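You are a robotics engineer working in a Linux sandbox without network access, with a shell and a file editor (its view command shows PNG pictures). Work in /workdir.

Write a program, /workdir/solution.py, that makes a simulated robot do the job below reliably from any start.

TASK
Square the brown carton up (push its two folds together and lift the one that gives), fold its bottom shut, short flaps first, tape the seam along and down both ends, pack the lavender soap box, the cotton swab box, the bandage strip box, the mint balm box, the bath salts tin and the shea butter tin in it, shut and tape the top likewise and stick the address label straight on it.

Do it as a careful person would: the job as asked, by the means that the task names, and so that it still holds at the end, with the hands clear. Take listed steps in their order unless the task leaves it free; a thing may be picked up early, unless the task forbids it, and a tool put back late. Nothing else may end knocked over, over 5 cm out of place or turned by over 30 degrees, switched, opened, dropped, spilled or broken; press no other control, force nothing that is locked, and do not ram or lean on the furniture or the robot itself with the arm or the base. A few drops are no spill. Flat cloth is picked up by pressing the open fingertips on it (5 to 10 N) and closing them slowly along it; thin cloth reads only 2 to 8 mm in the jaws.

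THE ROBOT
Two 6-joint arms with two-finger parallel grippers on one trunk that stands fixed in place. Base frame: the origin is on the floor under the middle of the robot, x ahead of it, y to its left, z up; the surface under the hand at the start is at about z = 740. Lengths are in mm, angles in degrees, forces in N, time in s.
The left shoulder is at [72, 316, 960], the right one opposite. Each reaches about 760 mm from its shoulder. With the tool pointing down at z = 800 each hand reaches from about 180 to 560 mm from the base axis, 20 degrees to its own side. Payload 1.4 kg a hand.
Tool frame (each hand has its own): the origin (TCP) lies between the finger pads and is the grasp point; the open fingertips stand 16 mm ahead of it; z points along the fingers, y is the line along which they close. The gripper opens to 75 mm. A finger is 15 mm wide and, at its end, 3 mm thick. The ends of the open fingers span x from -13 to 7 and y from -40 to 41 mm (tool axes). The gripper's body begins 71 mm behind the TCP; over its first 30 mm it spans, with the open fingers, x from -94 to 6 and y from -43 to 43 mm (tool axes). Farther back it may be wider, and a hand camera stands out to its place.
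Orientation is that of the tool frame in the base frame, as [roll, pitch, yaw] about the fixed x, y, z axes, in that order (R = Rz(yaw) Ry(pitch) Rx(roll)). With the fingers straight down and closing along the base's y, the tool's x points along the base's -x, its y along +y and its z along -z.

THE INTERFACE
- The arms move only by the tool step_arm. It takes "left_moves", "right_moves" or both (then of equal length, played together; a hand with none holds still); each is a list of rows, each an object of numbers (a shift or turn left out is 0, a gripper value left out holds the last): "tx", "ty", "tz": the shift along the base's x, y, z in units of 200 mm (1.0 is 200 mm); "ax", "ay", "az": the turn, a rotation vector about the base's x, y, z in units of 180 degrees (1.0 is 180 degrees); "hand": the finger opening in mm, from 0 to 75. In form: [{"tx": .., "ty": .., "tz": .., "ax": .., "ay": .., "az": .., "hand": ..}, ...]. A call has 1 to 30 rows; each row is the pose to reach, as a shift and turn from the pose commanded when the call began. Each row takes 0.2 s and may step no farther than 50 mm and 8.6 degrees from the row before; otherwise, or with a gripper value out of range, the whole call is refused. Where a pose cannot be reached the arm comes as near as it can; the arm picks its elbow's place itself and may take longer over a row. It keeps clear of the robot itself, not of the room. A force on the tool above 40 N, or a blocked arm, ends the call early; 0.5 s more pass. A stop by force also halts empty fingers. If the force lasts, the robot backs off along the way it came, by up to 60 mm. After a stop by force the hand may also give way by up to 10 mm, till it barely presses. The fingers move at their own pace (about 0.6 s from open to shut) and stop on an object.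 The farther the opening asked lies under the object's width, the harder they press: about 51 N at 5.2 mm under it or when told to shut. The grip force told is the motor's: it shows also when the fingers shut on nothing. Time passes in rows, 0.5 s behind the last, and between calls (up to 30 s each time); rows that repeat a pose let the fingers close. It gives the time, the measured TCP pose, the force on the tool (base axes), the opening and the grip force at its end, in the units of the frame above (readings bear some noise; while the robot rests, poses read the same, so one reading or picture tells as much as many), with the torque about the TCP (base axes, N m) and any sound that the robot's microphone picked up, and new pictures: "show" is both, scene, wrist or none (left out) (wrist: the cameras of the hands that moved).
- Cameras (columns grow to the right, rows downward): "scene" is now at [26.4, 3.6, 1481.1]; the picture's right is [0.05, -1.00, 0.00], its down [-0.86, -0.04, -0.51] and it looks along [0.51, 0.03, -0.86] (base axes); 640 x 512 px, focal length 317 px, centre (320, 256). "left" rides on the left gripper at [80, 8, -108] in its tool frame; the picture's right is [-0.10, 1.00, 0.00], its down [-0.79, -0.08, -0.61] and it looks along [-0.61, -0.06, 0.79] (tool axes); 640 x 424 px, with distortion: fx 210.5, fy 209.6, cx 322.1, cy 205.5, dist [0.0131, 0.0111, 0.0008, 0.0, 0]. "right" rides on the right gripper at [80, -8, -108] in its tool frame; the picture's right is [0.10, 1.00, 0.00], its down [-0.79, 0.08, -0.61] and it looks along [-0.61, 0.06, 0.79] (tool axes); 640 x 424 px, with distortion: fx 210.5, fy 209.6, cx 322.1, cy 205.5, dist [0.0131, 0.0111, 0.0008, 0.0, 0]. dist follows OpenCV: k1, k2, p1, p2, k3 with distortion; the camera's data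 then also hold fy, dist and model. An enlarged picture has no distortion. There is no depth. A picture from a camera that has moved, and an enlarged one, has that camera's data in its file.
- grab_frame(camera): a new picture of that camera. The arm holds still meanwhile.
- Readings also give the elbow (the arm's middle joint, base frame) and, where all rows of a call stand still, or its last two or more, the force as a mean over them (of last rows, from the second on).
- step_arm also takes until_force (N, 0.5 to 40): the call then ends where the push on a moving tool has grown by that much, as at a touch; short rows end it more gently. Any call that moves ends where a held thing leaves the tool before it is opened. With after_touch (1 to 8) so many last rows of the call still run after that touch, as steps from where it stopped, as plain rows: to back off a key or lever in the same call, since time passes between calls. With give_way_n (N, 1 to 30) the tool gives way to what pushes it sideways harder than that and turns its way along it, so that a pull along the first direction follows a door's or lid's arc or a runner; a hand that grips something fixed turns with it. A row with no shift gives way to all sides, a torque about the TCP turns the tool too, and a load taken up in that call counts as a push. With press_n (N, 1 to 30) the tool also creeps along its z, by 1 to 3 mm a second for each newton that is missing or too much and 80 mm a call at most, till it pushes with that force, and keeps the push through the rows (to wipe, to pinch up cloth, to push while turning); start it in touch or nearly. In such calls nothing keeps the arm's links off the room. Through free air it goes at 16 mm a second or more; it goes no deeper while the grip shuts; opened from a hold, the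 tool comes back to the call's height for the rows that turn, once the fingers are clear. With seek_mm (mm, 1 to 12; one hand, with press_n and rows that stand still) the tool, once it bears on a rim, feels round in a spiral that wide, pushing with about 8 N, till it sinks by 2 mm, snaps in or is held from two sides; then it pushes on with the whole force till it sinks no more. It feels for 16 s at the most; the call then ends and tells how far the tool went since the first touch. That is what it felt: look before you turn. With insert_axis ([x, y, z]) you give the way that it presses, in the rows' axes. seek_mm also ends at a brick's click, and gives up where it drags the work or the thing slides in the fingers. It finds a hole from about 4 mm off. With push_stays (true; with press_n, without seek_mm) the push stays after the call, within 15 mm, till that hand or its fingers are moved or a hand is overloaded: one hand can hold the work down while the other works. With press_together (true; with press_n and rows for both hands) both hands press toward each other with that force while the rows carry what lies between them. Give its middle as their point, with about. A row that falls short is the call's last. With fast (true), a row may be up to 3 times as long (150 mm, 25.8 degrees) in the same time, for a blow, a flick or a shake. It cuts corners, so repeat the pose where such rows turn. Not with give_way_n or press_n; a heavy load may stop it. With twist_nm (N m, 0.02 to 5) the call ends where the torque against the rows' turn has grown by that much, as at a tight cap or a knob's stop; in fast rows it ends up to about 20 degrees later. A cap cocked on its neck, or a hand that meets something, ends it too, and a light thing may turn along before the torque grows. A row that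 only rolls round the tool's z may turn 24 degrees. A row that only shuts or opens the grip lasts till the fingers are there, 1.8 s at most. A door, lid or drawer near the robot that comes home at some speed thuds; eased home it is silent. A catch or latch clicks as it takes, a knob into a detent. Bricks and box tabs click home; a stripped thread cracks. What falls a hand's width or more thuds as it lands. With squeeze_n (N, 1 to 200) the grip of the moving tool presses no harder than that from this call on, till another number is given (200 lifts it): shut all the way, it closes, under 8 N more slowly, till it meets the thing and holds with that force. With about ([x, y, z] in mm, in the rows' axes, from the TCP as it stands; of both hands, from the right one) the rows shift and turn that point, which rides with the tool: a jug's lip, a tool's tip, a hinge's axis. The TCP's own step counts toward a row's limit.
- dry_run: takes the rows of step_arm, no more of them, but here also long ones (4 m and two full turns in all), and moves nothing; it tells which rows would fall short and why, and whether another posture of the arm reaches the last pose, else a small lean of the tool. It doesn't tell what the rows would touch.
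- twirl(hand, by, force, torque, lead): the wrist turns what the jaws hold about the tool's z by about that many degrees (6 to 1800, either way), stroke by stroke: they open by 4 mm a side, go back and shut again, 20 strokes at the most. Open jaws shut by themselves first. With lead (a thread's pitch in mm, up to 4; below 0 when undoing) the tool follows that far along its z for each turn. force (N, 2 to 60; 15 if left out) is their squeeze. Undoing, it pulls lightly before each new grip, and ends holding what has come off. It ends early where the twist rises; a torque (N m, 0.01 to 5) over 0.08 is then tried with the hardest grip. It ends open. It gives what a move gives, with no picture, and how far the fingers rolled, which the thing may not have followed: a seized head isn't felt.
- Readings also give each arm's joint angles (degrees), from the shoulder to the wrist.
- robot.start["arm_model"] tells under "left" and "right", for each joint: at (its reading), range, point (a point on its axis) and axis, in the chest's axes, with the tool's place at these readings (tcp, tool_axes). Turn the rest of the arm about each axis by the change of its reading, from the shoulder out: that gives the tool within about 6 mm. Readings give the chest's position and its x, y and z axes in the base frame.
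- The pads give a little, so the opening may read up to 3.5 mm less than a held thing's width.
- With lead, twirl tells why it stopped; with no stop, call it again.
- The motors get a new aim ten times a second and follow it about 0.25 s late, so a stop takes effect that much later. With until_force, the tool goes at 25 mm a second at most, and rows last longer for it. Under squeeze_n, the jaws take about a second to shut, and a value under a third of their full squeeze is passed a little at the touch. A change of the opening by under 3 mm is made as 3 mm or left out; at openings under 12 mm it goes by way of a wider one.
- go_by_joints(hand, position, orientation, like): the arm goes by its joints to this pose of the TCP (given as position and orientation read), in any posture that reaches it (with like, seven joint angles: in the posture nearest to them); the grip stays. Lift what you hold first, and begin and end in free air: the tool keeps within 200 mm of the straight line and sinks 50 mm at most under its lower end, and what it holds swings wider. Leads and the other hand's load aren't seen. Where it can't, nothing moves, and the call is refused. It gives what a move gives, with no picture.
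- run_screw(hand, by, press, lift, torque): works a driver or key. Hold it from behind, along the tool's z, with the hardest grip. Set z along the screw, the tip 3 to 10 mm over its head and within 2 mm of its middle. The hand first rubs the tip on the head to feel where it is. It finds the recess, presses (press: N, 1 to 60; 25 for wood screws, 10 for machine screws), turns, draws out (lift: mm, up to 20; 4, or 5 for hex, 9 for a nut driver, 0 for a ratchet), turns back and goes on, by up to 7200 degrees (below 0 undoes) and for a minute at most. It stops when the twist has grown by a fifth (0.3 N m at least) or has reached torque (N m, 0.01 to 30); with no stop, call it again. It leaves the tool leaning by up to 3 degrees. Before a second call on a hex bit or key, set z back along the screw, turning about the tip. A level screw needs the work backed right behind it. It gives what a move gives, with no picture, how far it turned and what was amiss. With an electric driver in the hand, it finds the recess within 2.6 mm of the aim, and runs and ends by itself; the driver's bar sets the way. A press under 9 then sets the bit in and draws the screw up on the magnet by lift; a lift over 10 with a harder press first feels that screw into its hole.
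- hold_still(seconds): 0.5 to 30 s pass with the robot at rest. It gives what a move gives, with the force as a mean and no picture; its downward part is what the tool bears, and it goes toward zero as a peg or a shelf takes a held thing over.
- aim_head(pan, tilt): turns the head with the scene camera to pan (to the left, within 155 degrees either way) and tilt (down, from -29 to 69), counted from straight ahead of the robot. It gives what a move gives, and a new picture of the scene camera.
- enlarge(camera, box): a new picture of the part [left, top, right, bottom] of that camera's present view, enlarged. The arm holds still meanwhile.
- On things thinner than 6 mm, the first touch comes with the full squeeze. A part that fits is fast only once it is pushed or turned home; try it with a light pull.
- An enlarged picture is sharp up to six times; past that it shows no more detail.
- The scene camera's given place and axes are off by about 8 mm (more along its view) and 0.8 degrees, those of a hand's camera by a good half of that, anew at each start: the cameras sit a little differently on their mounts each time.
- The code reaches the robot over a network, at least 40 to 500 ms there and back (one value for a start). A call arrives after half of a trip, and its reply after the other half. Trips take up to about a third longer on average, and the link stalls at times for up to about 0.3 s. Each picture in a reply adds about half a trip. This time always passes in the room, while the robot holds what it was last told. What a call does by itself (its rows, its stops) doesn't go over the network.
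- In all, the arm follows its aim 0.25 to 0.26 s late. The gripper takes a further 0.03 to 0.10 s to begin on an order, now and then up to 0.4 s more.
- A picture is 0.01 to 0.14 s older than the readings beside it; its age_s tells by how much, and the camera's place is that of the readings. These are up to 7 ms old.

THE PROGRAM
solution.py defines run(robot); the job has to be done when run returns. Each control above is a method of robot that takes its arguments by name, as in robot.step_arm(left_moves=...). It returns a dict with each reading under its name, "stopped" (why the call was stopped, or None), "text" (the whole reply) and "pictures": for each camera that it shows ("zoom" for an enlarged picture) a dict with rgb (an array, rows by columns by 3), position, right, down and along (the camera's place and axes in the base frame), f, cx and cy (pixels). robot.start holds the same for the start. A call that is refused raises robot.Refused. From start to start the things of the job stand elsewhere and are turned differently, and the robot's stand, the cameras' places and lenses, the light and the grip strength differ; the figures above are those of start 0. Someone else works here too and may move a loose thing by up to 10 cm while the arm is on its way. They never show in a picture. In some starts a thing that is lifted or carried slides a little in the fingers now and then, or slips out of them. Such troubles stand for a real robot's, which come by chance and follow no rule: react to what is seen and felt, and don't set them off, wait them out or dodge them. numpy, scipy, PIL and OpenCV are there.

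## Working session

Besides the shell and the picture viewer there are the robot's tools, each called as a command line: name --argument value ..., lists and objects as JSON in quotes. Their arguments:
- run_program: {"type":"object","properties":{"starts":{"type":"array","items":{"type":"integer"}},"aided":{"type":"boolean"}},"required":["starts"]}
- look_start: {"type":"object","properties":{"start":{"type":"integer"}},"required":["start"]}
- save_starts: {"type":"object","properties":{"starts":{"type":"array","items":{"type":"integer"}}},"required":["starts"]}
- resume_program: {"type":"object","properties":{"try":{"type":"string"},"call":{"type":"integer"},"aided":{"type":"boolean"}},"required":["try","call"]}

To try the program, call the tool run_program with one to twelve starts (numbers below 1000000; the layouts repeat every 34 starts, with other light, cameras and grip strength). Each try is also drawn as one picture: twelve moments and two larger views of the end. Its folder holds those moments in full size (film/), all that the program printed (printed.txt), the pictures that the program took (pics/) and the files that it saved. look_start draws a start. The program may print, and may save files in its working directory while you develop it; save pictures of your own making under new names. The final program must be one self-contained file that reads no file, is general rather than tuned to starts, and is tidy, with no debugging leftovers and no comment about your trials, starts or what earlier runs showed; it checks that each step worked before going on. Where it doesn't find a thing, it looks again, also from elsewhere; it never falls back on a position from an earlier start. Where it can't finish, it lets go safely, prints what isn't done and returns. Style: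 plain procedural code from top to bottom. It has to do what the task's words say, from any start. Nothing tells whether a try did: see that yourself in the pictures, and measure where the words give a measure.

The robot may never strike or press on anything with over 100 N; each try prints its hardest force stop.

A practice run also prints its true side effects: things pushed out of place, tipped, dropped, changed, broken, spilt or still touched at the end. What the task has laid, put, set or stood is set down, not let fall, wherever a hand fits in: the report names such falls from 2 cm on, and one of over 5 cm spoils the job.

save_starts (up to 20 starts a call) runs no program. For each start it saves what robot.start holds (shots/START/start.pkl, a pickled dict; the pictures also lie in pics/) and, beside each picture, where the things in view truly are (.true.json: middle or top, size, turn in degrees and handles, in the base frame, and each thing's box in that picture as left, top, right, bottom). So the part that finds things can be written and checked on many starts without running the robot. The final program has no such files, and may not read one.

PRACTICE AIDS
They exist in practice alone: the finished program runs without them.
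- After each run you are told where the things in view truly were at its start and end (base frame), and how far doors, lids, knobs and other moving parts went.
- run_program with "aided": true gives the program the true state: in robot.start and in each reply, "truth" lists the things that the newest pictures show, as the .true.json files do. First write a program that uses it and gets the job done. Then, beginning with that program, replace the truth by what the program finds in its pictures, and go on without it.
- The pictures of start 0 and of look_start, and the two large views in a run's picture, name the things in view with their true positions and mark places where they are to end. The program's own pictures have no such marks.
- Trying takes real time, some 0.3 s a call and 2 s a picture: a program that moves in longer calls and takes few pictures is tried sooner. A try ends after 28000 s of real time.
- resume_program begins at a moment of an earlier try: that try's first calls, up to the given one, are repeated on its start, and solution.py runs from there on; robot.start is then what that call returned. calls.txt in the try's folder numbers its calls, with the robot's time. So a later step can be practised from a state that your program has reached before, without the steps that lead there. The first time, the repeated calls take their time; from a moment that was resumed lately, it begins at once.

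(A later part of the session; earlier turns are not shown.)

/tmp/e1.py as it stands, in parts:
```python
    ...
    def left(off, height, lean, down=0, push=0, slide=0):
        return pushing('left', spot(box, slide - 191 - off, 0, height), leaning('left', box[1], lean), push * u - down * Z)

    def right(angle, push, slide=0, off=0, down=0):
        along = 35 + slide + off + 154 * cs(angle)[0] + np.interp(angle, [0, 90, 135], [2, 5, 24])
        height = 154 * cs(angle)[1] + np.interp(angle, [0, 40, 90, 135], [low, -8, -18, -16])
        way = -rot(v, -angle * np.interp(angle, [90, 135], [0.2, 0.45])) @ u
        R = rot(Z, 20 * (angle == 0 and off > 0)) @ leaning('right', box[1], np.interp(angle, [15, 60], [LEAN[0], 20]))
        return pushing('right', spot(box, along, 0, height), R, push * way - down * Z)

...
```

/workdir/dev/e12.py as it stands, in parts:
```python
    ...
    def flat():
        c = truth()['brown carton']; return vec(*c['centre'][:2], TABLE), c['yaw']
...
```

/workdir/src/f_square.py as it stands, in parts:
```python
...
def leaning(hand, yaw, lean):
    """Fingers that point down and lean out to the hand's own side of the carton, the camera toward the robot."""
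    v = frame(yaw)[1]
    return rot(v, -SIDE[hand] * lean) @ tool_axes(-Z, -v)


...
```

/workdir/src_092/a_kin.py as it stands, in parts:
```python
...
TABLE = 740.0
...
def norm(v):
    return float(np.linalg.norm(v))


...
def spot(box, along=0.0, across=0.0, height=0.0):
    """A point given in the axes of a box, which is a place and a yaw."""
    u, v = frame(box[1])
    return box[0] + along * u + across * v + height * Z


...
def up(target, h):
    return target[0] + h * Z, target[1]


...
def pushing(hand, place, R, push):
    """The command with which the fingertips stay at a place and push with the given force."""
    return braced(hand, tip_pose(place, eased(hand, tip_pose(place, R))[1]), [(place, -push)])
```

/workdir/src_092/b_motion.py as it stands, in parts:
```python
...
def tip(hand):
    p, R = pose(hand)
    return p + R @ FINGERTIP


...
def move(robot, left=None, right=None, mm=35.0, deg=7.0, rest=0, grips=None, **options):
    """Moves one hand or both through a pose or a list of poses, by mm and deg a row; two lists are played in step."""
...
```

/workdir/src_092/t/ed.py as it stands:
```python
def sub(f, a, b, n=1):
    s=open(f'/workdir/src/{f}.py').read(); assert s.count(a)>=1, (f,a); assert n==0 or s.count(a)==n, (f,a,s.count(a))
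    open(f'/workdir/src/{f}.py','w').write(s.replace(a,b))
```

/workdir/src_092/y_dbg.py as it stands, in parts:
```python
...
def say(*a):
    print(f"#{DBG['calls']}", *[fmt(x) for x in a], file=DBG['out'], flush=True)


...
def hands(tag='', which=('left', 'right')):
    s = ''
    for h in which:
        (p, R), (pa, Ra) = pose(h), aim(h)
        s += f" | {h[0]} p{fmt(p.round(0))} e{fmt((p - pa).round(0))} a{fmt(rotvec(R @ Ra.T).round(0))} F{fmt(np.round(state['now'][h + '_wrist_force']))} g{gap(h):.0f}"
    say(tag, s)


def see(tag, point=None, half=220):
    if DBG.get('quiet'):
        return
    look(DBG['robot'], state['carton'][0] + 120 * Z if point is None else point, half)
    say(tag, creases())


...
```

run_program --starts '[143,145,148,126,150,151,153,154]' --aided true

```text
start 143: the program ran to its end; ended at 218 s after 132 calls; force stops 0; side effects: care carton is still touched; care carton right is still touched; picture: runs/104_start143/film.png
truly, at the start (base frame, mm): brown carton middle [515.0, 59.0, 742.0], turned -96.0 degrees; lavender soap box middle [578.0, 444.0, 763.0], turned -92.0 degrees; brown carton inside top [473.0, 63.0, 818.0], turned -96.0 degrees; cotton swab box middle [574.0, 334.0, 764.0], turned -92.0 degrees; bandage strip box middle [493.0, 447.0, 762.0], turned -92.0 degrees; mint balm box middle [489.0, 337.0, 766.0], turned -92.0 degrees; bath salts tin middle [413.0, 450.0, 773.0], turned -92.0 degrees; shea butter tin middle [409.0, 340.0, 766.0], turned -92.0 degrees; address label middle [530.0, -448.0, 824.0], turned -90.0 degrees; brown carton back bottom flap middle [414.0, -82.0, 751.0], turned to 0.0 degrees (shut 90.0, open 0.0); brown carton right bottom flap middle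 [414.0, -117.0, 744.0], turned to -0.0 degrees (shut 90.0, open 0.0); brown carton front bottom flap middle [429.0, 68.0, 742.0], turned to 0.0 degrees (shut 90.0, open 0.0); brown carton left bottom flap middle [437.0, 102.0, 748.0], turned to 0.0 degrees (shut 90.0, open 0.0); brown carton back wall middle [500.0, -90.0, 751.0], turned to 178.0 degrees (shut 90.0, open 0.0); brown carton left wall middle [519.0, 94.0, 748.0], turned to 2.0 degrees (shut 90.0, open 0.0); brown carton back top flap middle [586.0, -99.0, 751.0], turned to 0.0 degrees (shut 90.0, open 0.0)
truly, at the end (base frame, mm): brown carton middle [491.0, 68.0, 742.0], turned -91.0 degrees; lavender soap box middle [578.0, 444.0, 763.0], turned -92.0 degrees; brown carton inside top [449.0, 68.0, 819.0], turned -91.0 degrees; cotton swab box middle [574.0, 334.0, 764.0], turned -92.0 degrees; bandage strip box middle [493.0, 447.0, 762.0], turned -92.0 degrees; mint balm box middle [489.0, 337.0, 766.0], turned -92.0 degrees; bath salts tin middle [413.0, 450.0, 773.0], turned -92.0 degrees; shea butter tin middle [409.0, 340.0, 766.0], turned -92.0 degrees; brown carton left wall middle [492.0, 104.0, 757.0], turned to 8.9 degrees (shut 90.0, open 0.0); brown carton right wall middle [488.0, -117.0, 753.0], turned to 8.9 degrees (shut 90.0, open 0.0); brown carton left bottom flap middle [409.0, 105.0, 757.0], turned to 0.0 degrees (shut 90.0, open 0.0); brown carton left top flap middle [574.0, 103.0, 757.0], turned to 0.0 degrees (shut 90.0, open 0.0); brown carton back wall middle [489.0, -80.0, 769.0], turned to 171.1 degrees (shut 90.0, open 0.0); brown carton right bottom flap middle [406.0, -115.0, 753.0], turned to -0.0 degrees (shut 90.0, open 0.0); red tape gun middle [503.0, -322.0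, 778.0], turned 0.0 degrees; brown carton back top flap middle [575.0, -82.0, 769.0], turned to 0.0 degrees (shut 90.0, open 0.0)
truly, parts that move: brown carton back bottom flap turns from 90 (shut) to 0 (open) degrees: 0 at the start, 0 to 0 on the way, 0 at the end; brown carton right bottom flap turns from 90 (shut) to 0 (open) degrees: -0 at the start, -0 to -0 on the way, -0 at the end; brown carton front bottom flap turns from 90 (shut) to 0 (open) degrees: 0 at the start, 0 to 0 on the way, 0 at the end; brown carton left bottom flap turns from 90 (shut) to 0 (open) degrees: 0 at the start, 0 to 0 on the way, 0 at the end; brown carton back wall turns from 90 (shut) to 0 (open) degrees: 178 at the start, 170.9 to 178 on the way, 171.1 at the end; brown carton left wall turns from 90 (shut) to 0 (open) degrees: 2 at the start, 2 to 9.1 on the way, 8.9 at the end; brown carton back top flap turns from 90 (shut) to 0 (open) degrees: 0 at the start, 0 to 0 on the way, 0 at the end; brown carton left top flap turns from 90 (shut) to 0 (open) degrees: 0 at the start, 0 to 0 on the way, 0 at the end
Stopped at squaring the carton up: open. Not done: squaring the carton up, standing it bottom up, folding the bottom shut, taping the bottom, turning it upright, packing, bringing it back, folding the top shut, taping the top, putting the tape gun back, sticking the label on.

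start 145: the program ran to its end; ended at 199 s after 128 calls; force stops 0; side effects: care carton is still touched; care carton right is still touched; care carton back is still touched; picture: runs/104_start145/film.png
truly, at the start (base frame, mm): lavender soap box middle [557.0, 363.0, 763.0], turned 73.0 degrees; brown carton inside top [474.0, 113.0, 818.0], turned -104.0 degrees; cotton swab box middle [590.0, 468.0, 764.0], turned 73.0 degrees; bandage strip box middle [638.0, 338.0, 762.0], turned 73.0 degrees; mint balm box middle [671.0, 443.0, 766.0], turned 73.0 degrees; bath salts tin middle [714.0, 314.0, 773.0], turned 73.0 degrees; shea butter tin middle [747.0, 419.0, 766.0], turned 73.0 degrees; address label middle [568.0, -371.0, 824.0], turned -88.0 degrees; brown carton back bottom flap middle [394.0, -22.0, 751.0], turned to 0.0 degrees (shut 90.0, open 0.0); brown carton back wall middle [477.0, -43.0, 751.0], turned to 178.0 degrees (shut 90.0, open 0.0); brown carton front bottom flap middle [431.0, 124.0, 742.0], turned to 0.0 degrees (shut 90.0, open 0.0); brown carton left bottom flap middle [443.0, 157.0, 748.0], turned to 0.0 degrees (shut 90.0, open 0.0); brown carton back top flap middle [561.0, -64.0, 751.0], turned to 0.0 degrees (shut 90.0, open 0.0); brown carton left wall middle [523.0, 136.0, 748.0], turned to 2.0 degrees (shut 90.0, open 0.0); red tape gun middle [536.0, -246.0, 778.0], turned 2.0 degrees; brown carton front top flap middle [598.0, 81.0, 742.0], turned to 0.0 degrees (shut 90.0, open 0.0)
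truly, at the end (base frame, mm): brown carton middle [487.0, 126.0, 742.0], turned -91.0 degrees; lavender soap box middle [557.0, 363.0, 763.0], turned 73.0 degrees; brown carton inside top [445.0, 126.0, 818.0], turned -91.0 degrees; bandage strip box middle [638.0, 338.0, 762.0], turned 73.0 degrees; mint balm box middle [671.0, 443.0, 766.0], turned 73.0 degrees; bath salts tin middle [714.0, 314.0, 773.0], turned 73.0 degrees; shea butter tin middle [747.0, 419.0, 766.0], turned 73.0 degrees; address label middle [568.0, -371.0, 824.0], turned -88.0 degrees; brown carton left wall middle [488.0, 162.0, 757.0], turned to 8.5 degrees (shut 90.0, open 0.0); brown carton right wall middle [485.0, -59.0, 753.0], turned to 8.5 degrees (shut 90.0, open 0.0); brown carton left top flap middle [570.0, 161.0, 757.0], turned to 0.0 degrees (shut 90.0, open 0.0); brown carton back wall middle [486.0, -22.0, 768.0], turned to 171.5 degrees (shut 90.0, open 0.0); brown carton left bottom flap middle [405.0, 163.0, 757.0], turned to 0.0 degrees (shut 90.0, open 0.0); brown carton right bottom flap middle [403.0, -58.0, 753.0], turned to -0.0 degrees (shut 90.0, open 0.0); red tape gun middle [537.0, -248.0, 778.0], turned 2.0 degrees; brown carton back top flap middle [572.0, -23.0, 768.0], turned to 0.0 degrees (shut 90.0, open 0.0)
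truly, parts that move: brown carton back bottom flap turns from 90 (shut) to 0 (open) degrees: 0 at the start, 0 to 0 on the way, 0 at the end; brown carton back wall turns from 90 (shut) to 0 (open) degrees: 178 at the start, 171.5 to 178 on the way, 171.5 at the end; brown carton front bottom flap turns from 90 (shut) to 0 (open) degrees: 0 at the start, 0 to 0 on the way, 0 at the end; brown carton left bottom flap turns from 90 (shut) to 0 (open) degrees: 0 at the start, 0 to 0 on the way, 0 at the end; brown carton back top flap turns from 90 (shut) to 0 (open) degrees: 0 at the start, 0 to 0 on the way, 0 at the end; brown carton left wall turns from 90 (shut) to 0 (open) degrees: 2 at the start, 2 to 8.5 on the way, 8.5 at the end; brown carton front top flap turns from 90 (shut) to 0 (open) degrees: 0 at the start, 0 to 0.1 on the way, 0.1 at the end; brown carton left top flap turns from 90 (shut) to 0 (open) degrees: 0 at the start, 0 to 0 on the way, 0 at the end
Stopped at squaring the carton up: open. Not done: squaring the carton up, standing it bottom up, folding the bottom shut, taping the bottom, turning it upright, packing, bringing it back, folding the top shut, taping the top, putting the tape gun back, sticking the label on.

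start 148: the program ran to its end; ended at 207 s after 135 calls; force stops 0; side effects: care carton is still touched; care carton back is still touched; picture: runs/104_start148/film.png
truly, at the start (base frame, mm): brown carton middle [418.0, 114.0, 742.0], turned -91.0 degrees; lavender soap box middle [471.0, 393.0, 763.0], turned 122.0 degrees; brown carton inside top [376.0, 115.0, 818.0], turned -91.0 degrees; cotton swab box middle [412.0, 486.0, 764.0], turned 122.0 degrees; bandage strip box middle [542.0, 439.0, 762.0], turned 122.0 degrees; mint balm box middle [484.0, 532.0, 766.0], turned 122.0 degrees; bath salts tin middle [610.0, 482.0, 773.0], turned 122.0 degrees; shea butter tin middle [551.0, 574.0, 766.0], turned 122.0 degrees; address label middle [480.0, -348.0, 824.0], turned -90.0 degrees; brown carton back bottom flap middle [328.0, -34.0, 751.0], turned to 0.0 degrees (shut 90.0, open 0.0); brown carton right bottom flap middle [331.0, -69.0, 744.0], turned to -0.0 degrees (shut 90.0, open 0.0); brown carton front bottom flap middle [332.0, 116.0, 742.0], turned to 0.0 degrees (shut 90.0, open 0.0); brown carton back wall middle [414.0, -36.0, 751.0], turned to 178.0 degrees (shut 90.0, open 0.0); brown carton left bottom flap middle [337.0, 151.0, 748.0], turned to 0.0 degrees (shut 90.0, open 0.0); brown carton left wall middle [419.0, 149.0, 748.0], turned to 2.0 degrees (shut 90.0, open 0.0); brown carton back top flap middle [501.0, -38.0, 751.0], turned to 0.0 degrees (shut 90.0, open 0.0)
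truly, at the end (base frame, mm): brown carton middle [488.0, 170.0, 743.0], turned -92.0 degrees; lavender soap box middle [471.0, 393.0, 763.0], turned 122.0 degrees; brown carton inside top [446.0, 172.0, 820.0], turned -92.0 degrees; cotton swab box middle [412.0, 486.0, 764.0], turned 122.0 degrees; bandage strip box middle [542.0, 439.0, 762.0], turned 122.0 degrees; mint balm box middle [484.0, 532.0, 766.0], turned 122.0 degrees; bath salts tin middle [610.0, 482.0, 773.0], turned 122.0 degrees; shea butter tin middle [551.0, 574.0, 766.0], turned 122.0 degrees; brown carton left wall middle [489.0, 206.0, 755.0], turned to 6.4 degrees (shut 90.0, open 0.0); brown carton right wall middle [481.0, -15.0, 753.0], turned to 6.4 degrees (shut 90.0, open 0.0); brown carton left top flap middle [571.0, 203.0, 755.0], turned to -0.0 degrees (shut 90.0, open 0.0); brown carton left bottom flap middle [407.0, 209.0, 755.0], turned to 0.0 degrees (shut 90.0, open 0.0); brown carton back wall middle [482.0, 21.0, 765.0], turned to 173.6 degrees (shut 90.0, open 0.0); brown carton right bottom flap middle [399.0, -12.0, 753.0], turned to -0.0 degrees (shut 90.0, open 0.0); red tape gun middle [453.0, -222.0, 778.0], turned 0.0 degrees; brown carton back top flap middle [569.0, 18.0, 765.0], turned to 0.0 degrees (shut 90.0, open 0.0)
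truly, parts that move: brown carton back bottom flap turns from 90 (shut) to 0 (open) degrees: 0 at the start, 0 to 0 on the way, 0 at the end; brown carton right bottom flap turns from 90 (shut) to 0 (open) degrees: -0 at the start, -0 to -0 on the way, -0 at the end; brown carton front bottom flap turns from 90 (shut) to 0 (open) degrees: 0 at the start, 0 to 0 on the way, 0 at the end; brown carton back wall turns from 90 (shut) to 0 (open) degrees: 178 at the start, 173.6 to 178 on the way, 173.6 at the end; brown carton left bottom flap turns from 90 (shut) to 0 (open) degrees: 0 at the start, 0 to 0 on the way, 0 at the end; brown carton left wall turns from 90 (shut) to 0 (open) degrees: 2 at the start, 2 to 6.4 on the way, 6.4 at the end; brown carton back top flap turns from 90 (shut) to 0 (open) degrees: 0 at the start, 0 to 0 on the way, 0 at the end; brown carton left top flap turns from 90 (shut) to 0 (open) degrees: 0 at the start, 0 to 0 on the way, -0 at the end
Stopped at squaring the carton up: open. Not done: squaring the carton up, standing it bottom up, folding the bottom shut, taping the bottom, turning it upright, packing, bringing it back, folding the top shut, taping the top, putting the tape gun back, sticking the label on.

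start 126: the program ran to its end; ended at 227 s after 149 calls; force stops 0; side effects: care carton is still touched; care carton back is still touched; care carton left is still touched; picture: runs/104_start126/film.png
truly, at the start (base frame, mm): brown carton middle [379.0, 62.0, 742.0], turned -71.0 degrees; lavender soap box middle [456.0, 446.0, 763.0], turned 15.0 degrees; brown carton inside top [339.0, 48.0, 818.0], turned -71.0 degrees; cotton swab box middle [563.0, 473.0, 764.0], turned 15.0 degrees; bandage strip box middle [477.0, 363.0, 762.0], turned 15.0 degrees; mint balm box middle [584.0, 391.0, 766.0], turned 15.0 degrees; bath salts tin middle [498.0, 286.0, 773.0], turned 15.0 degrees; shea butter tin middle [604.0, 314.0, 766.0], turned 15.0 degrees; address label middle [462.0, -427.0, 824.0], turned -91.0 degrees; brown carton front bottom flap middle [298.0, 33.0, 742.0], turned to 0.0 degrees (shut 90.0, open 0.0); brown carton left bottom flap middle [290.0, 68.0, 748.0], turned to 0.0 degrees (shut 90.0, open 0.0); brown carton back bottom flap middle [347.0, -108.0, 751.0], turned to 0.0 degrees (shut 90.0, open 0.0); brown carton left wall middle [367.0, 95.0, 748.0], turned to 2.0 degrees (shut 90.0, open 0.0); brown carton back wall middle [429.0, -80.0, 751.0], turned to 178.0 degrees (shut 90.0, open 0.0); brown carton left top flap middle [445.0, 122.0, 748.0], turned to 0.0 degrees (shut 90.0, open 0.0); brown carton front top flap middle [461.0, 90.0, 742.0], turned to 0.0 degrees (shut 90.0, open 0.0)
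truly, at the end (base frame, mm): brown carton middle [468.0, 84.0, 742.0], turned -87.0 degrees; lavender soap box middle [456.0, 446.0, 763.0], turned 15.0 degrees; brown carton inside top [426.0, 81.0, 818.0], turned -87.0 degrees; bandage strip box middle [477.0, 363.0, 762.0], turned 15.0 degrees; mint balm box middle [584.0, 391.0, 766.0], turned 15.0 degrees; bath salts tin middle [498.0, 286.0, 773.0], turned 15.0 degrees; shea butter tin middle [604.0, 314.0, 766.0], turned 15.0 degrees; address label middle [462.0, -427.0, 824.0], turned -91.0 degrees; brown carton left wall middle [467.0, 120.0, 758.0], turned to 9.5 degrees (shut 90.0, open 0.0); brown carton right wall middle [478.0, -101.0, 754.0], turned to 9.5 degrees (shut 90.0, open 0.0); brown carton left bottom flap middle [384.0, 115.0, 758.0], turned to 0.0 degrees (shut 90.0, open 0.0); brown carton back wall middle [476.0, -64.0, 770.0], turned to 170.5 degrees (shut 90.0, open 0.0); brown carton left top flap middle [549.0, 124.0, 758.0], turned to 0.0 degrees (shut 90.0, open 0.0); brown carton right bottom flap middle [396.0, -105.0, 754.0], turned to -0.0 degrees (shut 90.0, open 0.0); red tape gun middle [439.0, -300.0, 778.0], turned -1.0 degrees; brown carton back top flap middle [562.0, -60.0, 770.0], turned to 0.0 degrees (shut 90.0, open 0.0)
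truly, parts that move: brown carton front bottom flap turns from 90 (shut) to 0 (open) degrees: 0 at the start, 0 to 0 on the way, 0 at the end; brown carton left bottom flap turns from 90 (shut) to 0 (open) degrees: 0 at the start, 0 to 0 on the way, 0 at the end; brown carton back bottom flap turns from 90 (shut) to 0 (open) degrees: 0 at the start, 0 to 0 on the way, 0 at the end; brown carton left wall turns from 90 (shut) to 0 (open) degrees: 2 at the start, 2 to 9.6 on the way, 9.5 at the end; brown carton back wall turns from 90 (shut) to 0 (open) degrees: 178 at the start, 170.4 to 178 on the way, 170.5 at the end; brown carton left top flap turns from 90 (shut) to 0 (open) degrees: 0 at the start, 0 to 0 on the way, 0 at the end; brown carton front top flap turns from 90 (shut) to 0 (open) degrees: 0 at the start, 0 to 0.1 on the way, 0.1 at the end; brown carton back top flap turns from 90 (shut) to 0 (open) degrees: 0 at the start, 0 to 0 on the way, 0 at the end
Stopped at squaring the carton up: open. Not done: squaring the carton up, standing it bottom up, folding the bottom shut, taping the bottom, turning it upright, packing, bringing it back, folding the top shut, taping the top, putting the tape gun back, sticking the label on.

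start 150: the program ran to its end; ended at 204 s after 139 calls; force stops 0; side effects: care carton is still touched; care carton right is still touched; picture: runs/104_start150/film.png
truly, at the start (base frame, mm): brown carton middle [517.0, 58.0, 742.0], turned -66.0 degrees; lavender soap box middle [537.0, 267.0, 763.0], turned 169.0 degrees; brown carton inside top [479.0, 41.0, 818.0], turned -66.0 degrees; cotton swab box middle [429.0, 288.0, 764.0], turned 169.0 degrees; bandage strip box middle [554.0, 350.0, 762.0], turned 169.0 degrees; mint balm box middle [446.0, 372.0, 766.0], turned 169.0 degrees; bath salts tin middle [569.0, 428.0, 773.0], turned 169.0 degrees; shea butter tin middle [462.0, 450.0, 766.0], turned 169.0 degrees; address label middle [565.0, -434.0, 824.0], turned -88.0 degrees; brown carton left bottom flap middle [428.0, 56.0, 748.0], turned to 0.0 degrees (shut 90.0, open 0.0); brown carton front bottom flap middle [438.0, 23.0, 742.0], turned to 0.0 degrees (shut 90.0, open 0.0); brown carton back bottom flap middle [499.0, -114.0, 751.0], turned to 0.0 degrees (shut 90.0, open 0.0); brown carton left wall middle [503.0, 90.0, 748.0], turned to 2.0 degrees (shut 90.0, open 0.0); brown carton back wall middle [578.0, -79.0, 751.0], turned to 178.0 degrees (shut 90.0, open 0.0); brown carton left top flap middle [578.0, 123.0, 748.0], turned to 0.0 degrees (shut 90.0, open 0.0); brown carton front top flap middle [596.0, 93.0, 742.0], turned to 0.0 degrees (shut 90.0, open 0.0)
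truly, at the end (base frame, mm): brown carton middle [489.0, 79.0, 742.0], turned -91.0 degrees; lavender soap box middle [537.0, 267.0, 763.0], turned 169.0 degrees; brown carton inside top [447.0, 80.0, 819.0], turned -91.0 degrees; cotton swab box middle [429.0, 288.0, 764.0], turned 169.0 degrees; bandage strip box middle [554.0, 350.0, 762.0], turned 169.0 degrees; mint balm box middle [446.0, 372.0, 766.0], turned 169.0 degrees; bath salts tin middle [569.0, 428.0, 773.0], turned 169.0 degrees; shea butter tin middle [462.0, 450.0, 766.0], turned 169.0 degrees; brown carton left wall middle [490.0, 116.0, 758.0], turned to 9.8 degrees (shut 90.0, open 0.0); brown carton right wall middle [487.0, -105.0, 755.0], turned to 9.8 degrees (shut 90.0, open 0.0); brown carton left top flap middle [572.0, 115.0, 758.0], turned to 0.0 degrees (shut 90.0, open 0.0); brown carton left bottom flap middle [407.0, 117.0, 758.0], turned to 0.0 degrees (shut 90.0, open 0.0); brown carton back wall middle [488.0, -69.0, 771.0], turned to 170.2 degrees (shut 90.0, open 0.0); brown carton right bottom flap middle [405.0, -104.0, 755.0], turned to -0.0 degrees (shut 90.0, open 0.0); red tape gun middle [535.0, -308.0, 778.0], turned 2.0 degrees; brown carton back bottom flap middle [401.0, -68.0, 771.0], turned to 0.1 degrees (shut 90.0, open 0.0)
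truly, parts that move: brown carton left bottom flap turns from 90 (shut) to 0 (open) degrees: 0 at the start, 0 to 0 on the way, 0 at the end; brown carton front bottom flap turns from 90 (shut) to 0 (open) degrees: 0 at the start, 0 to 0.2 on the way, 0.2 at the end; brown carton back bottom flap turns from 90 (shut) to 0 (open) degrees: 0 at the start, 0 to 0.1 on the way, 0.1 at the end; brown carton left wall turns from 90 (shut) to 0 (open) degrees: 2 at the start, 2 to 9.8 on the way, 9.8 at the end; brown carton back wall turns from 90 (shut) to 0 (open) degrees: 178 at the start, 170.2 to 178 on the way, 170.2 at the end; brown carton left top flap turns from 90 (shut) to 0 (open) degrees: 0 at the start, 0 to 0 on the way, 0 at the end; brown carton front top flap turns from 90 (shut) to 0 (open) degrees: 0 at the start, 0 to 0.2 on the way, 0.2 at the end; brown carton back top flap turns from 90 (shut) to 0 (open) degrees: 0 at the start, 0 to 0 on the way, -0 at the end
Stopped at squaring the carton up: open. Not done: squaring the carton up, standing it bottom up, folding the bottom shut, taping the bottom, turning it upright, packing, bringing it back, folding the top shut, taping the top, putting the tape gun back, sticking the label on.

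start 151: the program ran to its end; ended at 235 s after 130 calls; force stops 0; side effects: care carton is still touched; care carton right is still touched; picture: runs/104_start151/film.png
truly, at the start (base frame, mm): brown carton middle [376.0, 0.0, 742.0], turned -77.0 degrees; lavender soap box middle [419.0, 401.0, 763.0], turned 15.0 degrees; brown carton inside top [335.0, -9.0, 818.0], turned -77.0 degrees; cotton swab box middle [525.0, 430.0, 764.0], turned 15.0 degrees; bandage strip box middle [441.0, 319.0, 762.0], turned 15.0 degrees; mint balm box middle [547.0, 348.0, 766.0], turned 15.0 degrees; bath salts tin middle [462.0, 242.0, 773.0], turned 15.0 degrees; shea butter tin middle [568.0, 271.0, 766.0], turned 15.0 degrees; address label middle [418.0, -492.0, 824.0], turned -87.0 degrees; brown carton left bottom flap middle [287.0, 16.0, 748.0], turned to 0.0 degrees (shut 90.0, open 0.0); brown carton front bottom flap middle [291.0, -19.0, 742.0], turned to 0.0 degrees (shut 90.0, open 0.0); brown carton left wall middle [368.0, 34.0, 748.0], turned to 2.0 degrees (shut 90.0, open 0.0); brown carton back bottom flap middle [325.0, -165.0, 751.0], turned to 0.0 degrees (shut 90.0, open 0.0); brown carton back wall middle [409.0, -146.0, 751.0], turned to 178.0 degrees (shut 90.0, open 0.0); brown carton left top flap middle [448.0, 53.0, 748.0], turned to 0.0 degrees (shut 90.0, open 0.0); brown carton front top flap middle [460.0, 19.0, 742.0], turned to 0.0 degrees (shut 90.0, open 0.0)
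truly, at the end (base frame, mm): brown carton middle [431.0, 22.0, 742.0], turned -89.0 degrees; lavender soap box middle [419.0, 401.0, 763.0], turned 15.0 degrees; brown carton inside top [389.0, 21.0, 818.0], turned -89.0 degrees; cotton swab box middle [525.0, 430.0, 764.0], turned 15.0 degrees; bandage strip box middle [441.0, 319.0, 762.0], turned 15.0 degrees; mint balm box middle [547.0, 348.0, 766.0], turned 15.0 degrees; bath salts tin middle [462.0, 242.0, 773.0], turned 15.0 degrees; shea butter tin middle [568.0, 271.0, 766.0], turned 15.0 degrees; brown carton left wall middle [431.0, 58.0, 758.0], turned to 9.3 degrees (shut 90.0, open 0.0); brown carton right wall middle [435.0, -162.0, 754.0], turned to 9.3 degrees (shut 90.0, open 0.0); brown carton left top flap middle [513.0, 60.0, 758.0], turned to 0.0 degrees (shut 90.0, open 0.0); brown carton left bottom flap middle [348.0, 57.0, 758.0], turned to 0.0 degrees (shut 90.0, open 0.0); brown carton back wall middle [434.0, -126.0, 770.0], turned to 170.7 degrees (shut 90.0, open 0.0); brown carton right bottom flap middle [353.0, -164.0, 754.0], turned to -0.0 degrees (shut 90.0, open 0.0); red tape gun middle [385.0, -367.0, 778.0], turned 3.0 degrees; brown carton back top flap middle [521.0, -124.0, 770.0], turned to 0.0 degrees (shut 90.0, open 0.0)
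truly, parts that move: brown carton left bottom flap turns from 90 (shut) to 0 (open) degrees: 0 at the start, 0 to 0 on the way, 0 at the end; brown carton front bottom flap turns from 90 (shut) to 0 (open) degrees: 0 at the start, 0 to 0 on the way, 0 at the end; brown carton left wall turns from 90 (shut) to 0 (open) degrees: 2 at the start, 2 to 9.3 on the way, 9.3 at the end; brown carton back bottom flap turns from 90 (shut) to 0 (open) degrees: 0 at the start, 0 to 0 on the way, 0 at the end; brown carton back wall turns from 90 (shut) to 0 (open) degrees: 178 at the start, 170.7 to 178 on the way, 170.7 at the end; brown carton left top flap turns from 90 (shut) to 0 (open) degrees: 0 at the start, 0 to 0 on the way, 0 at the end; brown carton front top flap turns from 90 (shut) to 0 (open) degrees: 0 at the start, 0 to 0 on the way, 0 at the end; brown carton back top flap turns from 90 (shut) to 0 (open) degrees: 0 at the start, 0 to 0 on the way, 0 at the end
Stopped at squaring the carton up: open. Not done: squaring the carton up, standing it bottom up, folding the bottom shut, taping the bottom, turning it upright, packing, bringing it back, folding the top shut, taping the top, putting the tape gun back, sticking the label on.

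start 153: the program ran to its end; ended at 209 s after 128 calls; force stops 0; side effects: care carton is still touched; care carton right is still touched; care carton back is still touched; picture: runs/104_start153/film.png
truly, at the start (base frame, mm): lavender soap box middle [358.0, 386.0, 763.0], turned 96.0 degrees; brown carton inside top [401.0, 137.0, 818.0], turned -104.0 degrees; cotton swab box middle [346.0, 495.0, 764.0], turned 96.0 degrees; bandage strip box middle [443.0, 395.0, 762.0], turned 96.0 degrees; mint balm box middle [431.0, 504.0, 766.0], turned 96.0 degrees; bath salts tin middle [522.0, 403.0, 773.0], turned 96.0 degrees; shea butter tin middle [510.0, 512.0, 766.0], turned 96.0 degrees; address label middle [464.0, -390.0, 824.0], turned -88.0 degrees; brown carton back bottom flap middle [321.0, 3.0, 751.0], turned to 0.0 degrees (shut 90.0, open 0.0); brown carton front bottom flap middle [358.0, 148.0, 742.0], turned to 0.0 degrees (shut 90.0, open 0.0); brown carton back wall middle [404.0, -18.0, 751.0], turned to 178.0 degrees (shut 90.0, open 0.0); brown carton left bottom flap middle [370.0, 181.0, 748.0], turned to 0.0 degrees (shut 90.0, open 0.0); brown carton left wall middle [450.0, 161.0, 748.0], turned to 2.0 degrees (shut 90.0, open 0.0); brown carton back top flap middle [488.0, -40.0, 751.0], turned to 0.0 degrees (shut 90.0, open 0.0); brown carton front top flap middle [525.0, 105.0, 742.0], turned to 0.0 degrees (shut 90.0, open 0.0); brown carton left top flap middle [530.0, 140.0, 748.0], turned to 0.0 degrees (shut 90.0, open 0.0)
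truly, at the end (base frame, mm): brown carton middle [479.0, 123.0, 742.0], turned -94.0 degrees; lavender soap box middle [358.0, 386.0, 763.0], turned 96.0 degrees; brown carton inside top [437.0, 126.0, 819.0], turned -94.0 degrees; cotton swab box middle [346.0, 495.0, 764.0], turned 96.0 degrees; bandage strip box middle [443.0, 395.0, 762.0], turned 96.0 degrees; mint balm box middle [431.0, 504.0, 766.0], turned 96.0 degrees; bath salts tin middle [522.0, 403.0, 773.0], turned 96.0 degrees; address label middle [464.0, -390.0, 824.0], turned -88.0 degrees; brown carton left wall middle [482.0, 159.0, 757.0], turned to 8.9 degrees (shut 90.0, open 0.0); brown carton right wall middle [466.0, -61.0, 753.0], turned to 8.9 degrees (shut 90.0, open 0.0); brown carton left top flap middle [564.0, 153.0, 757.0], turned to 0.0 degrees (shut 90.0, open 0.0); brown carton back wall middle [469.0, -25.0, 769.0], turned to 171.1 degrees (shut 90.0, open 0.0); brown carton left bottom flap middle [399.0, 165.0, 757.0], turned to 0.0 degrees (shut 90.0, open 0.0); red tape gun middle [434.0, -265.0, 778.0], turned 2.0 degrees; brown carton right bottom flap middle [384.0, -55.0, 753.0], turned to -0.0 degrees (shut 90.0, open 0.0); brown carton back top flap middle [555.0, -31.0, 769.0], turned to 0.0 degrees (shut 90.0, open 0.0)
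truly, parts that move: brown carton back bottom flap turns from 90 (shut) to 0 (open) degrees: 0 at the start, 0 to 0 on the way, 0 at the end; brown carton front bottom flap turns from 90 (shut) to 0 (open) degrees: 0 at the start, 0 to 0.1 on the way, 0.1 at the end; brown carton back wall turns from 90 (shut) to 0 (open) degrees: 178 at the start, 171 to 178 on the way, 171.1 at the end; brown carton left bottom flap turns from 90 (shut) to 0 (open) degrees: 0 at the start, 0 to 0 on the way, 0 at the end; brown carton left wall turns from 90 (shut) to 0 (open) degrees: 2 at the start, 2 to 9 on the way, 8.9 at the end; brown carton back top flap turns from 90 (shut) to 0 (open) degrees: 0 at the start, 0 to 0 on the way, 0 at the end; brown carton front top flap turns from 90 (shut) to 0 (open) degrees: 0 at the start, 0 to 0 on the way, 0 at the end; brown carton left top flap turns from 90 (shut) to 0 (open) degrees: 0 at the start, 0 to 0 on the way, 0 at the end
Stopped at squaring the carton up: open. Not done: squaring the carton up, standing it bottom up, folding the bottom shut, taping the bottom, turning it upright, packing, bringing it back, folding the top shut, taping the top, putting the tape gun back, sticking the label on.

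start 154: the program ran to its end; ended at 203 s after 149 calls; force stops 0; side effects: care carton is still touched; care carton right is still touched; care carton back is still touched; care carton left is still touched; picture: runs/104_start154/film.png
truly, at the start (base frame, mm): brown carton middle [408.0, 16.0, 742.0], turned -90.0 degrees; lavender soap box middle [524.0, 419.0, 763.0], turned -74.0 degrees; brown carton inside top [366.0, 16.0, 818.0], turned -90.0 degrees; cotton swab box middle [554.0, 313.0, 764.0], turned -74.0 degrees; bandage strip box middle [442.0, 395.0, 762.0], turned -74.0 degrees; mint balm box middle [473.0, 290.0, 766.0], turned -74.0 degrees; bath salts tin middle [365.0, 373.0, 773.0], turned -74.0 degrees; shea butter tin middle [396.0, 267.0, 766.0], turned -74.0 degrees; address label middle [465.0, -442.0, 824.0], turned -88.0 degrees; brown carton back bottom flap middle [321.0, -134.0, 751.0], turned to 0.0 degrees (shut 90.0, open 0.0); brown carton front bottom flap middle [321.0, 16.0, 742.0], turned to 0.0 degrees (shut 90.0, open 0.0); brown carton left bottom flap middle [325.0, 51.0, 748.0], turned to 0.0 degrees (shut 90.0, open 0.0); brown carton back wall middle [407.0, -134.0, 751.0], turned to 178.0 degrees (shut 90.0, open 0.0); brown carton left wall middle [408.0, 51.0, 748.0], turned to 2.0 degrees (shut 90.0, open 0.0); brown carton back top flap middle [493.0, -134.0, 751.0], turned to 0.0 degrees (shut 90.0, open 0.0); brown carton front top flap middle [494.0, 15.0, 742.0], turned to 0.0 degrees (shut 90.0, open 0.0)
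truly, at the end (base frame, mm): brown carton middle [484.0, 63.0, 742.0], turned -91.0 degrees; lavender soap box middle [524.0, 419.0, 763.0], turned -74.0 degrees; brown carton inside top [442.0, 63.0, 818.0], turned -91.0 degrees; cotton swab box middle [554.0, 313.0, 764.0], turned -74.0 degrees; bandage strip box middle [442.0, 395.0, 762.0], turned -74.0 degrees; mint balm box middle [473.0, 290.0, 766.0], turned -74.0 degrees; bath salts tin middle [365.0, 373.0, 773.0], turned -74.0 degrees; shea butter tin middle [396.0, 267.0, 766.0], turned -74.0 degrees; address label middle [465.0, -442.0, 824.0], turned -88.0 degrees; brown carton left wall middle [485.0, 99.0, 757.0], turned to 9.0 degrees (shut 90.0, open 0.0); brown carton right wall middle [481.0, -122.0, 753.0], turned to 9.0 degrees (shut 90.0, open 0.0); red tape gun middle [434.0, -317.0, 778.0], turned 2.0 degrees; brown carton left top flap middle [567.0, 98.0, 757.0], turned to 0.0 degrees (shut 90.0, open 0.0); brown carton back wall middle [482.0, -85.0, 769.0], turned to 171.1 degrees (shut 90.0, open 0.0); brown carton left bottom flap middle [402.0, 100.0, 757.0], turned to 0.0 degrees (shut 90.0, open 0.0); brown carton right bottom flap middle [399.0, -120.0, 753.0], turned to -0.0 degrees (shut 90.0, open 0.0)
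truly, parts that move: brown carton back bottom flap turns from 90 (shut) to 0 (open) degrees: 0 at the start, 0 to 0 on the way, 0 at the end; brown carton front bottom flap turns from 90 (shut) to 0 (open) degrees: 0 at the start, 0 to 0.1 on the way, 0.1 at the end; brown carton left bottom flap turns from 90 (shut) to 0 (open) degrees: 0 at the start, 0 to 0 on the way, 0 at the end; brown carton back wall turns from 90 (shut) to 0 (open) degrees: 178 at the start, 171.1 to 178 on the way, 171.1 at the end; brown carton left wall turns from 90 (shut) to 0 (open) degrees: 2 at the start, 2 to 9 on the way, 9 at the end; brown carton back top flap turns from 90 (shut) to 0 (open) degrees: 0 at the start, 0 to 0 on the way, 0 at the end; brown carton front top flap turns from 90 (shut) to 0 (open) degrees: 0 at the start, 0 to 0.2 on the way, 0.2 at the end; brown carton left top flap turns from 90 (shut) to 0 (open) degrees: 0 at the start, 0 to 0 on the way, 0 at the end
Stopped at squaring the carton up: open. Not done: squaring the carton up, standing it bottom up, folding the bottom shut, taping the bottom, turning it upright, packing, bringing it back, folding the top shut, taping the top, putting the tape gun back, sticking the label on.
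```

```bash
cd /workdir; for d in runs/104*; do echo "== $d"; grep -A100 -m1 TRIAL $d/log.txt | python3 -c "
import sys,re
out=''
for l in sys.stdin:
    if 'TRIAL' in l: out+='\n'+' '.join(l.split()[1:6])+' :'
    m=re.match(r'#\d+ (\d+) c.*lw=(\d+)',l)
    if m: out+=f' {m[1]}N:{m[2]}'
    elif ' at 10' in l: out+=' z'+','.join(l.split()[3:5])
print(out.strip())
"; done
```

```text
== runs/104_start126
TRIAL 0 22 0 6 : z1.31,1.78 10N:2 13N:2 16N:2 19N:2 22N:2 25N:2
TRIAL 2 22 0 6 : z4.72,1.90 10N:2 13N:2 16N:2 19N:2 22N:2 25N:2
TRIAL 0 22 4 14 : z1.59,6.43 10N:2 13N:2 16N:2 19N:2 22N:2 25N:2
TRIAL 2 22 7 14 : z4.64,10.55 10N:2 13N:10
== runs/104_start143
TRIAL 0 22 0 6 : z1.03,2.31 10N:2 13N:2 16N:2 19N:2 22N:2 25N:2
TRIAL 2 22 0 6 : z5.65,1.46 10N:2 13N:2 16N:2 19N:2 22N:2 25N:2
TRIAL 0 22 4 14 : z1.19,8.46 10N:2 13N:2 16N:3 19N:9
== runs/104_start145
TRIAL 0 22 0 6 : z0.91,2.05 10N:2 13N:2 16N:2 19N:2 22N:2 25N:2
TRIAL 2 22 0 6 : z5.29,1.68 10N:2 13N:2 16N:2 19N:2 22N:2 25N:2
TRIAL 0 22 4 14 : z1.32,4.58 10N:2 13N:8
== runs/104_start148
TRIAL 0 22 0 6 : z0.94,1.91 10N:2 13N:2 16N:2 19N:2 22N:2 25N:2
TRIAL 2 22 0 6 : z4.89,1.94 10N:2 13N:2 16N:2 19N:2 22N:2 25N:2
TRIAL 0 22 4 14 : z1.21,10.58 10N:2 13N:5
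== runs/104_start150
TRIAL 0 22 0 6 : z0.96,1.70 10N:2 13N:2 16N:2 19N:2 22N:2 25N:2
TRIAL 2 22 0 6 : z5.46,1.42 10N:2 13N:2 16N:2 19N:2 22N:2 25N:2
TRIAL 0 22 4 14 : z1.04,9.82 10N:2 13N:2 16N:2 19N:10
== runs/104_start151
TRIAL 0 22 0 6 : z1.82,1.04 10N:2 13N:2 16N:2 19N:2 22N:2 25N:2
TRIAL 2 22 0 6 : z6.24,0.89 10N:2 13N:2 16N:2 19N:2 22N:2 25N:2
TRIAL 0 22 4 14 : z1.65,8.43 10N:2 13N:2 16N:9
== runs/104_start153
TRIAL 0 22 0 6 : z0.92,1.71 10N:2 13N:2 16N:2 19N:2 22N:2 25N:2
TRIAL 2 22 0 6 : z4.66,1.42 10N:2 13N:2 16N:2 19N:2 22N:2 25N:2
TRIAL 0 22 4 14 : z1.03,10.57 10N:2 13N:9
== runs/104_start154
TRIAL 0 22 0 6 : z1.42,2.50 10N:2 13N:2 16N:2 19N:2 22N:2 25N:2
TRIAL 2 22 0 6 : z5.09,1.72 10N:2 13N:2 16N:2 19N:2 22N:2 25N:2
TRIAL 0 22 4 14 : z2.08,5.90 10N:2 13N:2 16N:2 19N:2 22N:2 25N:2
TRIAL 2 22 7 14 : z4.50,11.20 10N:2 13N:9
```

```bash
cd /workdir; for d in runs/104*; do echo "== $d"; grep -A100 -m1 -E "TRIAL 0 22 4 14" $d/log.txt | grep -E "TRIAL| at |lw=" | python3 -c "
import sys,re
out=''
for l in sys.stdin:
    w=l.split()
    if 'TRIAL' in l: out+='\n'+' '.join(w[2:])+' :'
    m=re.match(r'#\d+ (\d+) c.* t(\d+) lw=(\d+)',l)
    if m: out+=f' {m[1]}N:{m[3]}'
    elif ' at ' in l: out+=' @'+w[2]+' '+','.join(w[3:6])
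print(out.strip())
"; done; grep -A12 "TRIAL 0 22 4 14" runs/104_start154/log.txt | cut -c1-200
```

```text
== runs/104_start126
0 22 4 14 z0 -1.73 -1.72 now 0.26 4.03 : @3 0.92,6.80,374.39 @10 1.59,6.43,365.89 10N:2 13N:2 16N:2 19N:2 22N:2 25N:2
2 22 7 14 z0 -1.84 -0.99 now 2.14 7.09 : @3 4.58,9.94,371.30 @10 4.64,10.55,365.23 10N:2 13N:10
== runs/104_start143
0 22 4 14 z0 -2.14 -1.05 now 0.10 5.03 : @3 0.62,6.26,375.44 @10 1.19,8.46,364.42 10N:2 13N:2 16N:3 19N:9
== runs/104_start145
0 22 4 14 z0 -1.65 3.01 now 0.40 4.60 : @3 0.62,4.66,373.52 @10 1.32,4.58,364.15 10N:2 13N:8
== runs/104_start148
0 22 4 14 z0 -2.10 -1.76 now 0.40 3.94 : @3 0.90,8.14,374.60 @10 1.21,10.58,364.22 10N:2 13N:5
== runs/104_start150
0 22 4 14 z0 -3.15 -1.81 now 0.21 3.80 : @3 0.43,6.74,377.25 @10 1.04,9.82,363.62 10N:2 13N:2 16N:2 19N:10
== runs/104_start151
0 22 4 14 z0 -0.66 -1.53 now 0.53 4.11 : @3 0.89,6.47,375.57 @10 1.65,8.43,365.99 10N:2 13N:2 16N:9
== runs/104_start153
0 22 4 14 z0 -1.56 -1.32 now 0.11 3.36 : @3 0.47,9.43,375.90 @10 1.03,10.57,365.09 10N:2 13N:9
== runs/104_start154
0 22 4 14 z0 0.16 0.13 now 0.70 4.13 : @3 1.28,5.18,373.98 @10 2.08,5.90,364.70 10N:2 13N:2 16N:2 19N:2 22N:2 25N:2
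2 22 7 14 z0 0.57 0.35 now 2.41 7.54 : @3 3.58,10.07,369.95 @10 4.50,11.20,364.22 10N:2 13N:9
#120 TRIAL 0 22 4 14 z0 0.16 0.13 now 0.70 4.13
#121   at 3 1.28 5.18 373.98
#122   at 10 2.08 5.90 364.70
#124 10 c[483 68 746] y-91.0 t2 lw=2 ltf=0 lbf=0 btf=0 ftf=0
#124     [487.8 174.5 741.6] [482.5 -189.5 761] lean 22.38 16.63 F [-3 10.7 8.8] [0.8 -8 -2.1]
#126 13 c[483 68 747] y-91.0 t3 lw=2 ltf=0 lbf=0 btf=0 ftf=0
#126     [487.8 173.2 741.6] [481.2 -188.1 763.4] lean 22.48 16.82 F [-4 15.5 8.7] [4.9 -12 -1.4]
#128 16 c[483 68 747] y-91.0 t3 lw=2 ltf=0 lbf=0 btf=0 ftf=0
#128     [487.5 172.4 741.8] [481.6 -187.1 764.3] lean 22.68 16.92 F [-1.7 16.6 9.5] [3.2 -13.1 -0.7]
#130 19 c[483 68 748] y-91.0 t3 lw=2 ltf=0 lbf=0 btf=0 ftf=0
#130     [487.2 171 742.2] [482 -185.8 764.9] lean 22.78 17.12 F [-0.1 20.1 8.5] [0 -17.3 1.4]
#132 22 c[483 68 748] y-91.0 t3 lw=2 ltf=0 lbf=0 btf=0 ftf=0
#132     [486.9 170.1 742.2] [481.7 -184.2 766.2] lean 22.87 17.21 F [-4 23.4 8.8] [3.4 -21.4 0.5]
```

```bash
cd /workdir; cp -r src src_100; python3 - <<'E'
import sys; sys.path.insert(0,'/workdir/src/t')
from ed import sub
sub('f_square','''so that it springs back to square.
    The right finger leans in at first: bearing on the fold's lower edge, it would lock the carton flat."""''','''so that it springs back to square.
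    A push above or below the right fold's crease locks the carton flat, so the fingertip's edge first parts the walls from there."""''')
sub('f_square',"np.interp(angle, [15, 60], [-5, 20])","np.interp(angle, [10, 60], [6, 20])")
sub('f_square','''    def expect_span(length, what):''','''    def at_crease(off, push=0, lift=0):
        place = spot(box, 191 + off, 0, crease + lift + sag)
        return pushing('right', place, leaning('right', box[1], 8 + lift / 4), -push * u)

    def expect_span(length, what):''')
sub('f_square','''    move(robot, right=[up(right(0, 0, off=12), 1), right(0, 3, -8)], mm=6)
    for force, span in (9, 370), (24, 356):
        move(robot, left=left(6, -1, 22, 5, force - 1), right=right(0, force, -8, down=2), mm=6, rest=1)
        hands('squeezed')  # dbg
        expect_span(span, 'the fingertips have missed the folds')
''','''    crease, sag = low + 9, 0
    for off in (12, 10, 7, -12):
        move(robot, right=at_crease(off), mm=5, rest=1)
        say('  off', off, tip('right')[2] - TABLE - crease, sag, norm(tip('left') - tip('right')))  # dbg
        sag += (off > 0) * (TABLE + crease - tip('right')[2])
    move(robot, left=left(6, -1, 22, 5, 9), right=at_crease(-8, 10), mm=6, rest=1)
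    say('  10 N', tip('right')[2] - TABLE - crease)  # dbg
    expect_span(366, 'the fingertips have missed the folds')
    move(robot, left=[left(6, -1, 22, 6, f) for f in (9, 22)], right=[at_crease(-10, f, 24) for f in (10, 23)], mm=4, rest=3)
    hands('cracked'); see('cracked')  # dbg
    move(robot, left=[left(6, -1, 22, 5, f) for f in (5, 0)], right=[at_crease(-8, 5, 24), at_crease(6, 0, 20)], mm=6, rest=1)
    move(robot, right=up(right(0, 0, off=6), 6), mm=6, rest=1)
    hands('released'); see('released')  # dbg
    low += 4
    for force, span in (9, 368), (20, 358):
        move(robot, left=left(6, -1, 22, 5, force - 1), right=right(0, force, -8), mm=6, rest=1)
        hands('squeezed'); see('squeezed')  # dbg
        expect_span(span, 'the fingertips have missed the folds')
''')
sub('f_square',"right(9, 24, -8), mm=3","right(9, 20, -8), mm=3")
sub('f_square',"((20, 19), (35, 11)","((20, 17), (35, 11)")
E
cat src/t/ed.py | head -12; python3 src/mk.py last=2 from=100_start143:2
```

```text
def sub(f, a, b, n=1):
    s=open(f'/workdir/src/{f}.py').read(); assert s.count(a)>=1, (f,a); assert n==0 or s.count(a)==n, (f,a,s.count(a))
    open(f'/workdir/src/{f}.py','w').write(s.replace(a,b))
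resume 100_start143 call 65
```

resume_program --try "100_start143" --call 65 --aided true

```text
start 143: the program ran to its end; ended at 208 s after 38 calls; force stops 0; side effects: none; picture: runs/105_start143/film.png
truly, at the start (base frame, mm): brown carton middle [515.0, 59.0, 742.0], turned -96.0 degrees; lavender soap box middle [578.0, 444.0, 763.0], turned -92.0 degrees; brown carton inside top [473.0, 63.0, 818.0], turned -96.0 degrees; cotton swab box middle [574.0, 334.0, 764.0], turned -92.0 degrees; bandage strip box middle [493.0, 447.0, 762.0], turned -92.0 degrees; mint balm box middle [489.0, 337.0, 766.0], turned -92.0 degrees; bath salts tin middle [413.0, 450.0, 773.0], turned -92.0 degrees; shea butter tin middle [409.0, 340.0, 766.0], turned -92.0 degrees; address label middle [530.0, -448.0, 824.0], turned -90.0 degrees; brown carton back bottom flap middle [414.0, -82.0, 751.0], turned to 0.0 degrees (shut 90.0, open 0.0); brown carton right bottom flap middle [414.0, -117.0, 744.0], turned to -0.0 degrees (shut 90.0, open 0.0); brown carton front bottom flap middle [429.0, 68.0, 742.0], turned to 0.0 degrees (shut 90.0, open 0.0); brown carton left bottom flap middle [437.0, 102.0, 748.0], turned to 0.0 degrees (shut 90.0, open 0.0); brown carton back wall middle [500.0, -90.0, 751.0], turned to 178.0 degrees (shut 90.0, open 0.0); brown carton left wall middle [519.0, 94.0, 748.0], turned to 2.0 degrees (shut 90.0, open 0.0); brown carton back top flap middle [586.0, -99.0, 751.0], turned to 0.0 degrees (shut 90.0, open 0.0)
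truly, at the end (base frame, mm): brown carton middle [487.0, -85.0, 742.0], turned -91.0 degrees; lavender soap box middle [578.0, 444.0, 763.0], turned -92.0 degrees; brown carton inside top [445.0, -84.0, 818.0], turned -91.0 degrees; cotton swab box middle [574.0, 334.0, 764.0], turned -92.0 degrees; bandage strip box middle [493.0, 447.0, 762.0], turned -92.0 degrees; mint balm box middle [489.0, 337.0, 766.0], turned -92.0 degrees; bath salts tin middle [413.0, 450.0, 773.0], turned -92.0 degrees; shea butter tin middle [409.0, 340.0, 766.0], turned -92.0 degrees; address label middle [530.0, -448.0, 824.0], turned -90.0 degrees; toiletries work board middle [486.0, 393.0, 744.0], turned -92.0 degrees; packing work board middle [505.0, -385.0, 744.0], turned -90.0 degrees; brown carton right bottom flap middle [403.0, -193.0, 819.0], turned to 0.0 degrees (shut 90.0, open 0.0); label feeder middle [556.0, -448.0, 786.0], turned -90.0 degrees
truly, parts that move: brown carton back bottom flap turns from 90 (shut) to 0 (open) degrees: 0 at the start, 0 to 0.1 on the way, 0.1 at the end; brown carton right bottom flap turns from 90 (shut) to 0 (open) degrees: -0 at the start, -0 to -0 on the way, 0 at the end; brown carton front bottom flap turns from 90 (shut) to 0 (open) degrees: 0 at the start, 0 to 0.1 on the way, 0.1 at the end; brown carton left bottom flap turns from 90 (shut) to 0 (open) degrees: 0 at the start, 0 to 0 on the way, 0 at the end; brown carton back wall turns from 90 (shut) to 0 (open) degrees: 178 at the start, 45 to 178 on the way, 88.1 at the end; brown carton left wall turns from 90 (shut) to 0 (open) degrees: 2 at the start, 2 to 135 on the way, 91.9 at the end; brown carton back top flap turns from 90 (shut) to 0 (open) degrees: 0 at the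 start, -1.3 to 0 on the way, -1.3 at the end; brown carton left top flap turns from 90 (shut) to 0 (open) degrees: 0 at the start, 0 to 4.1 on the way, 1.3 at the end
```

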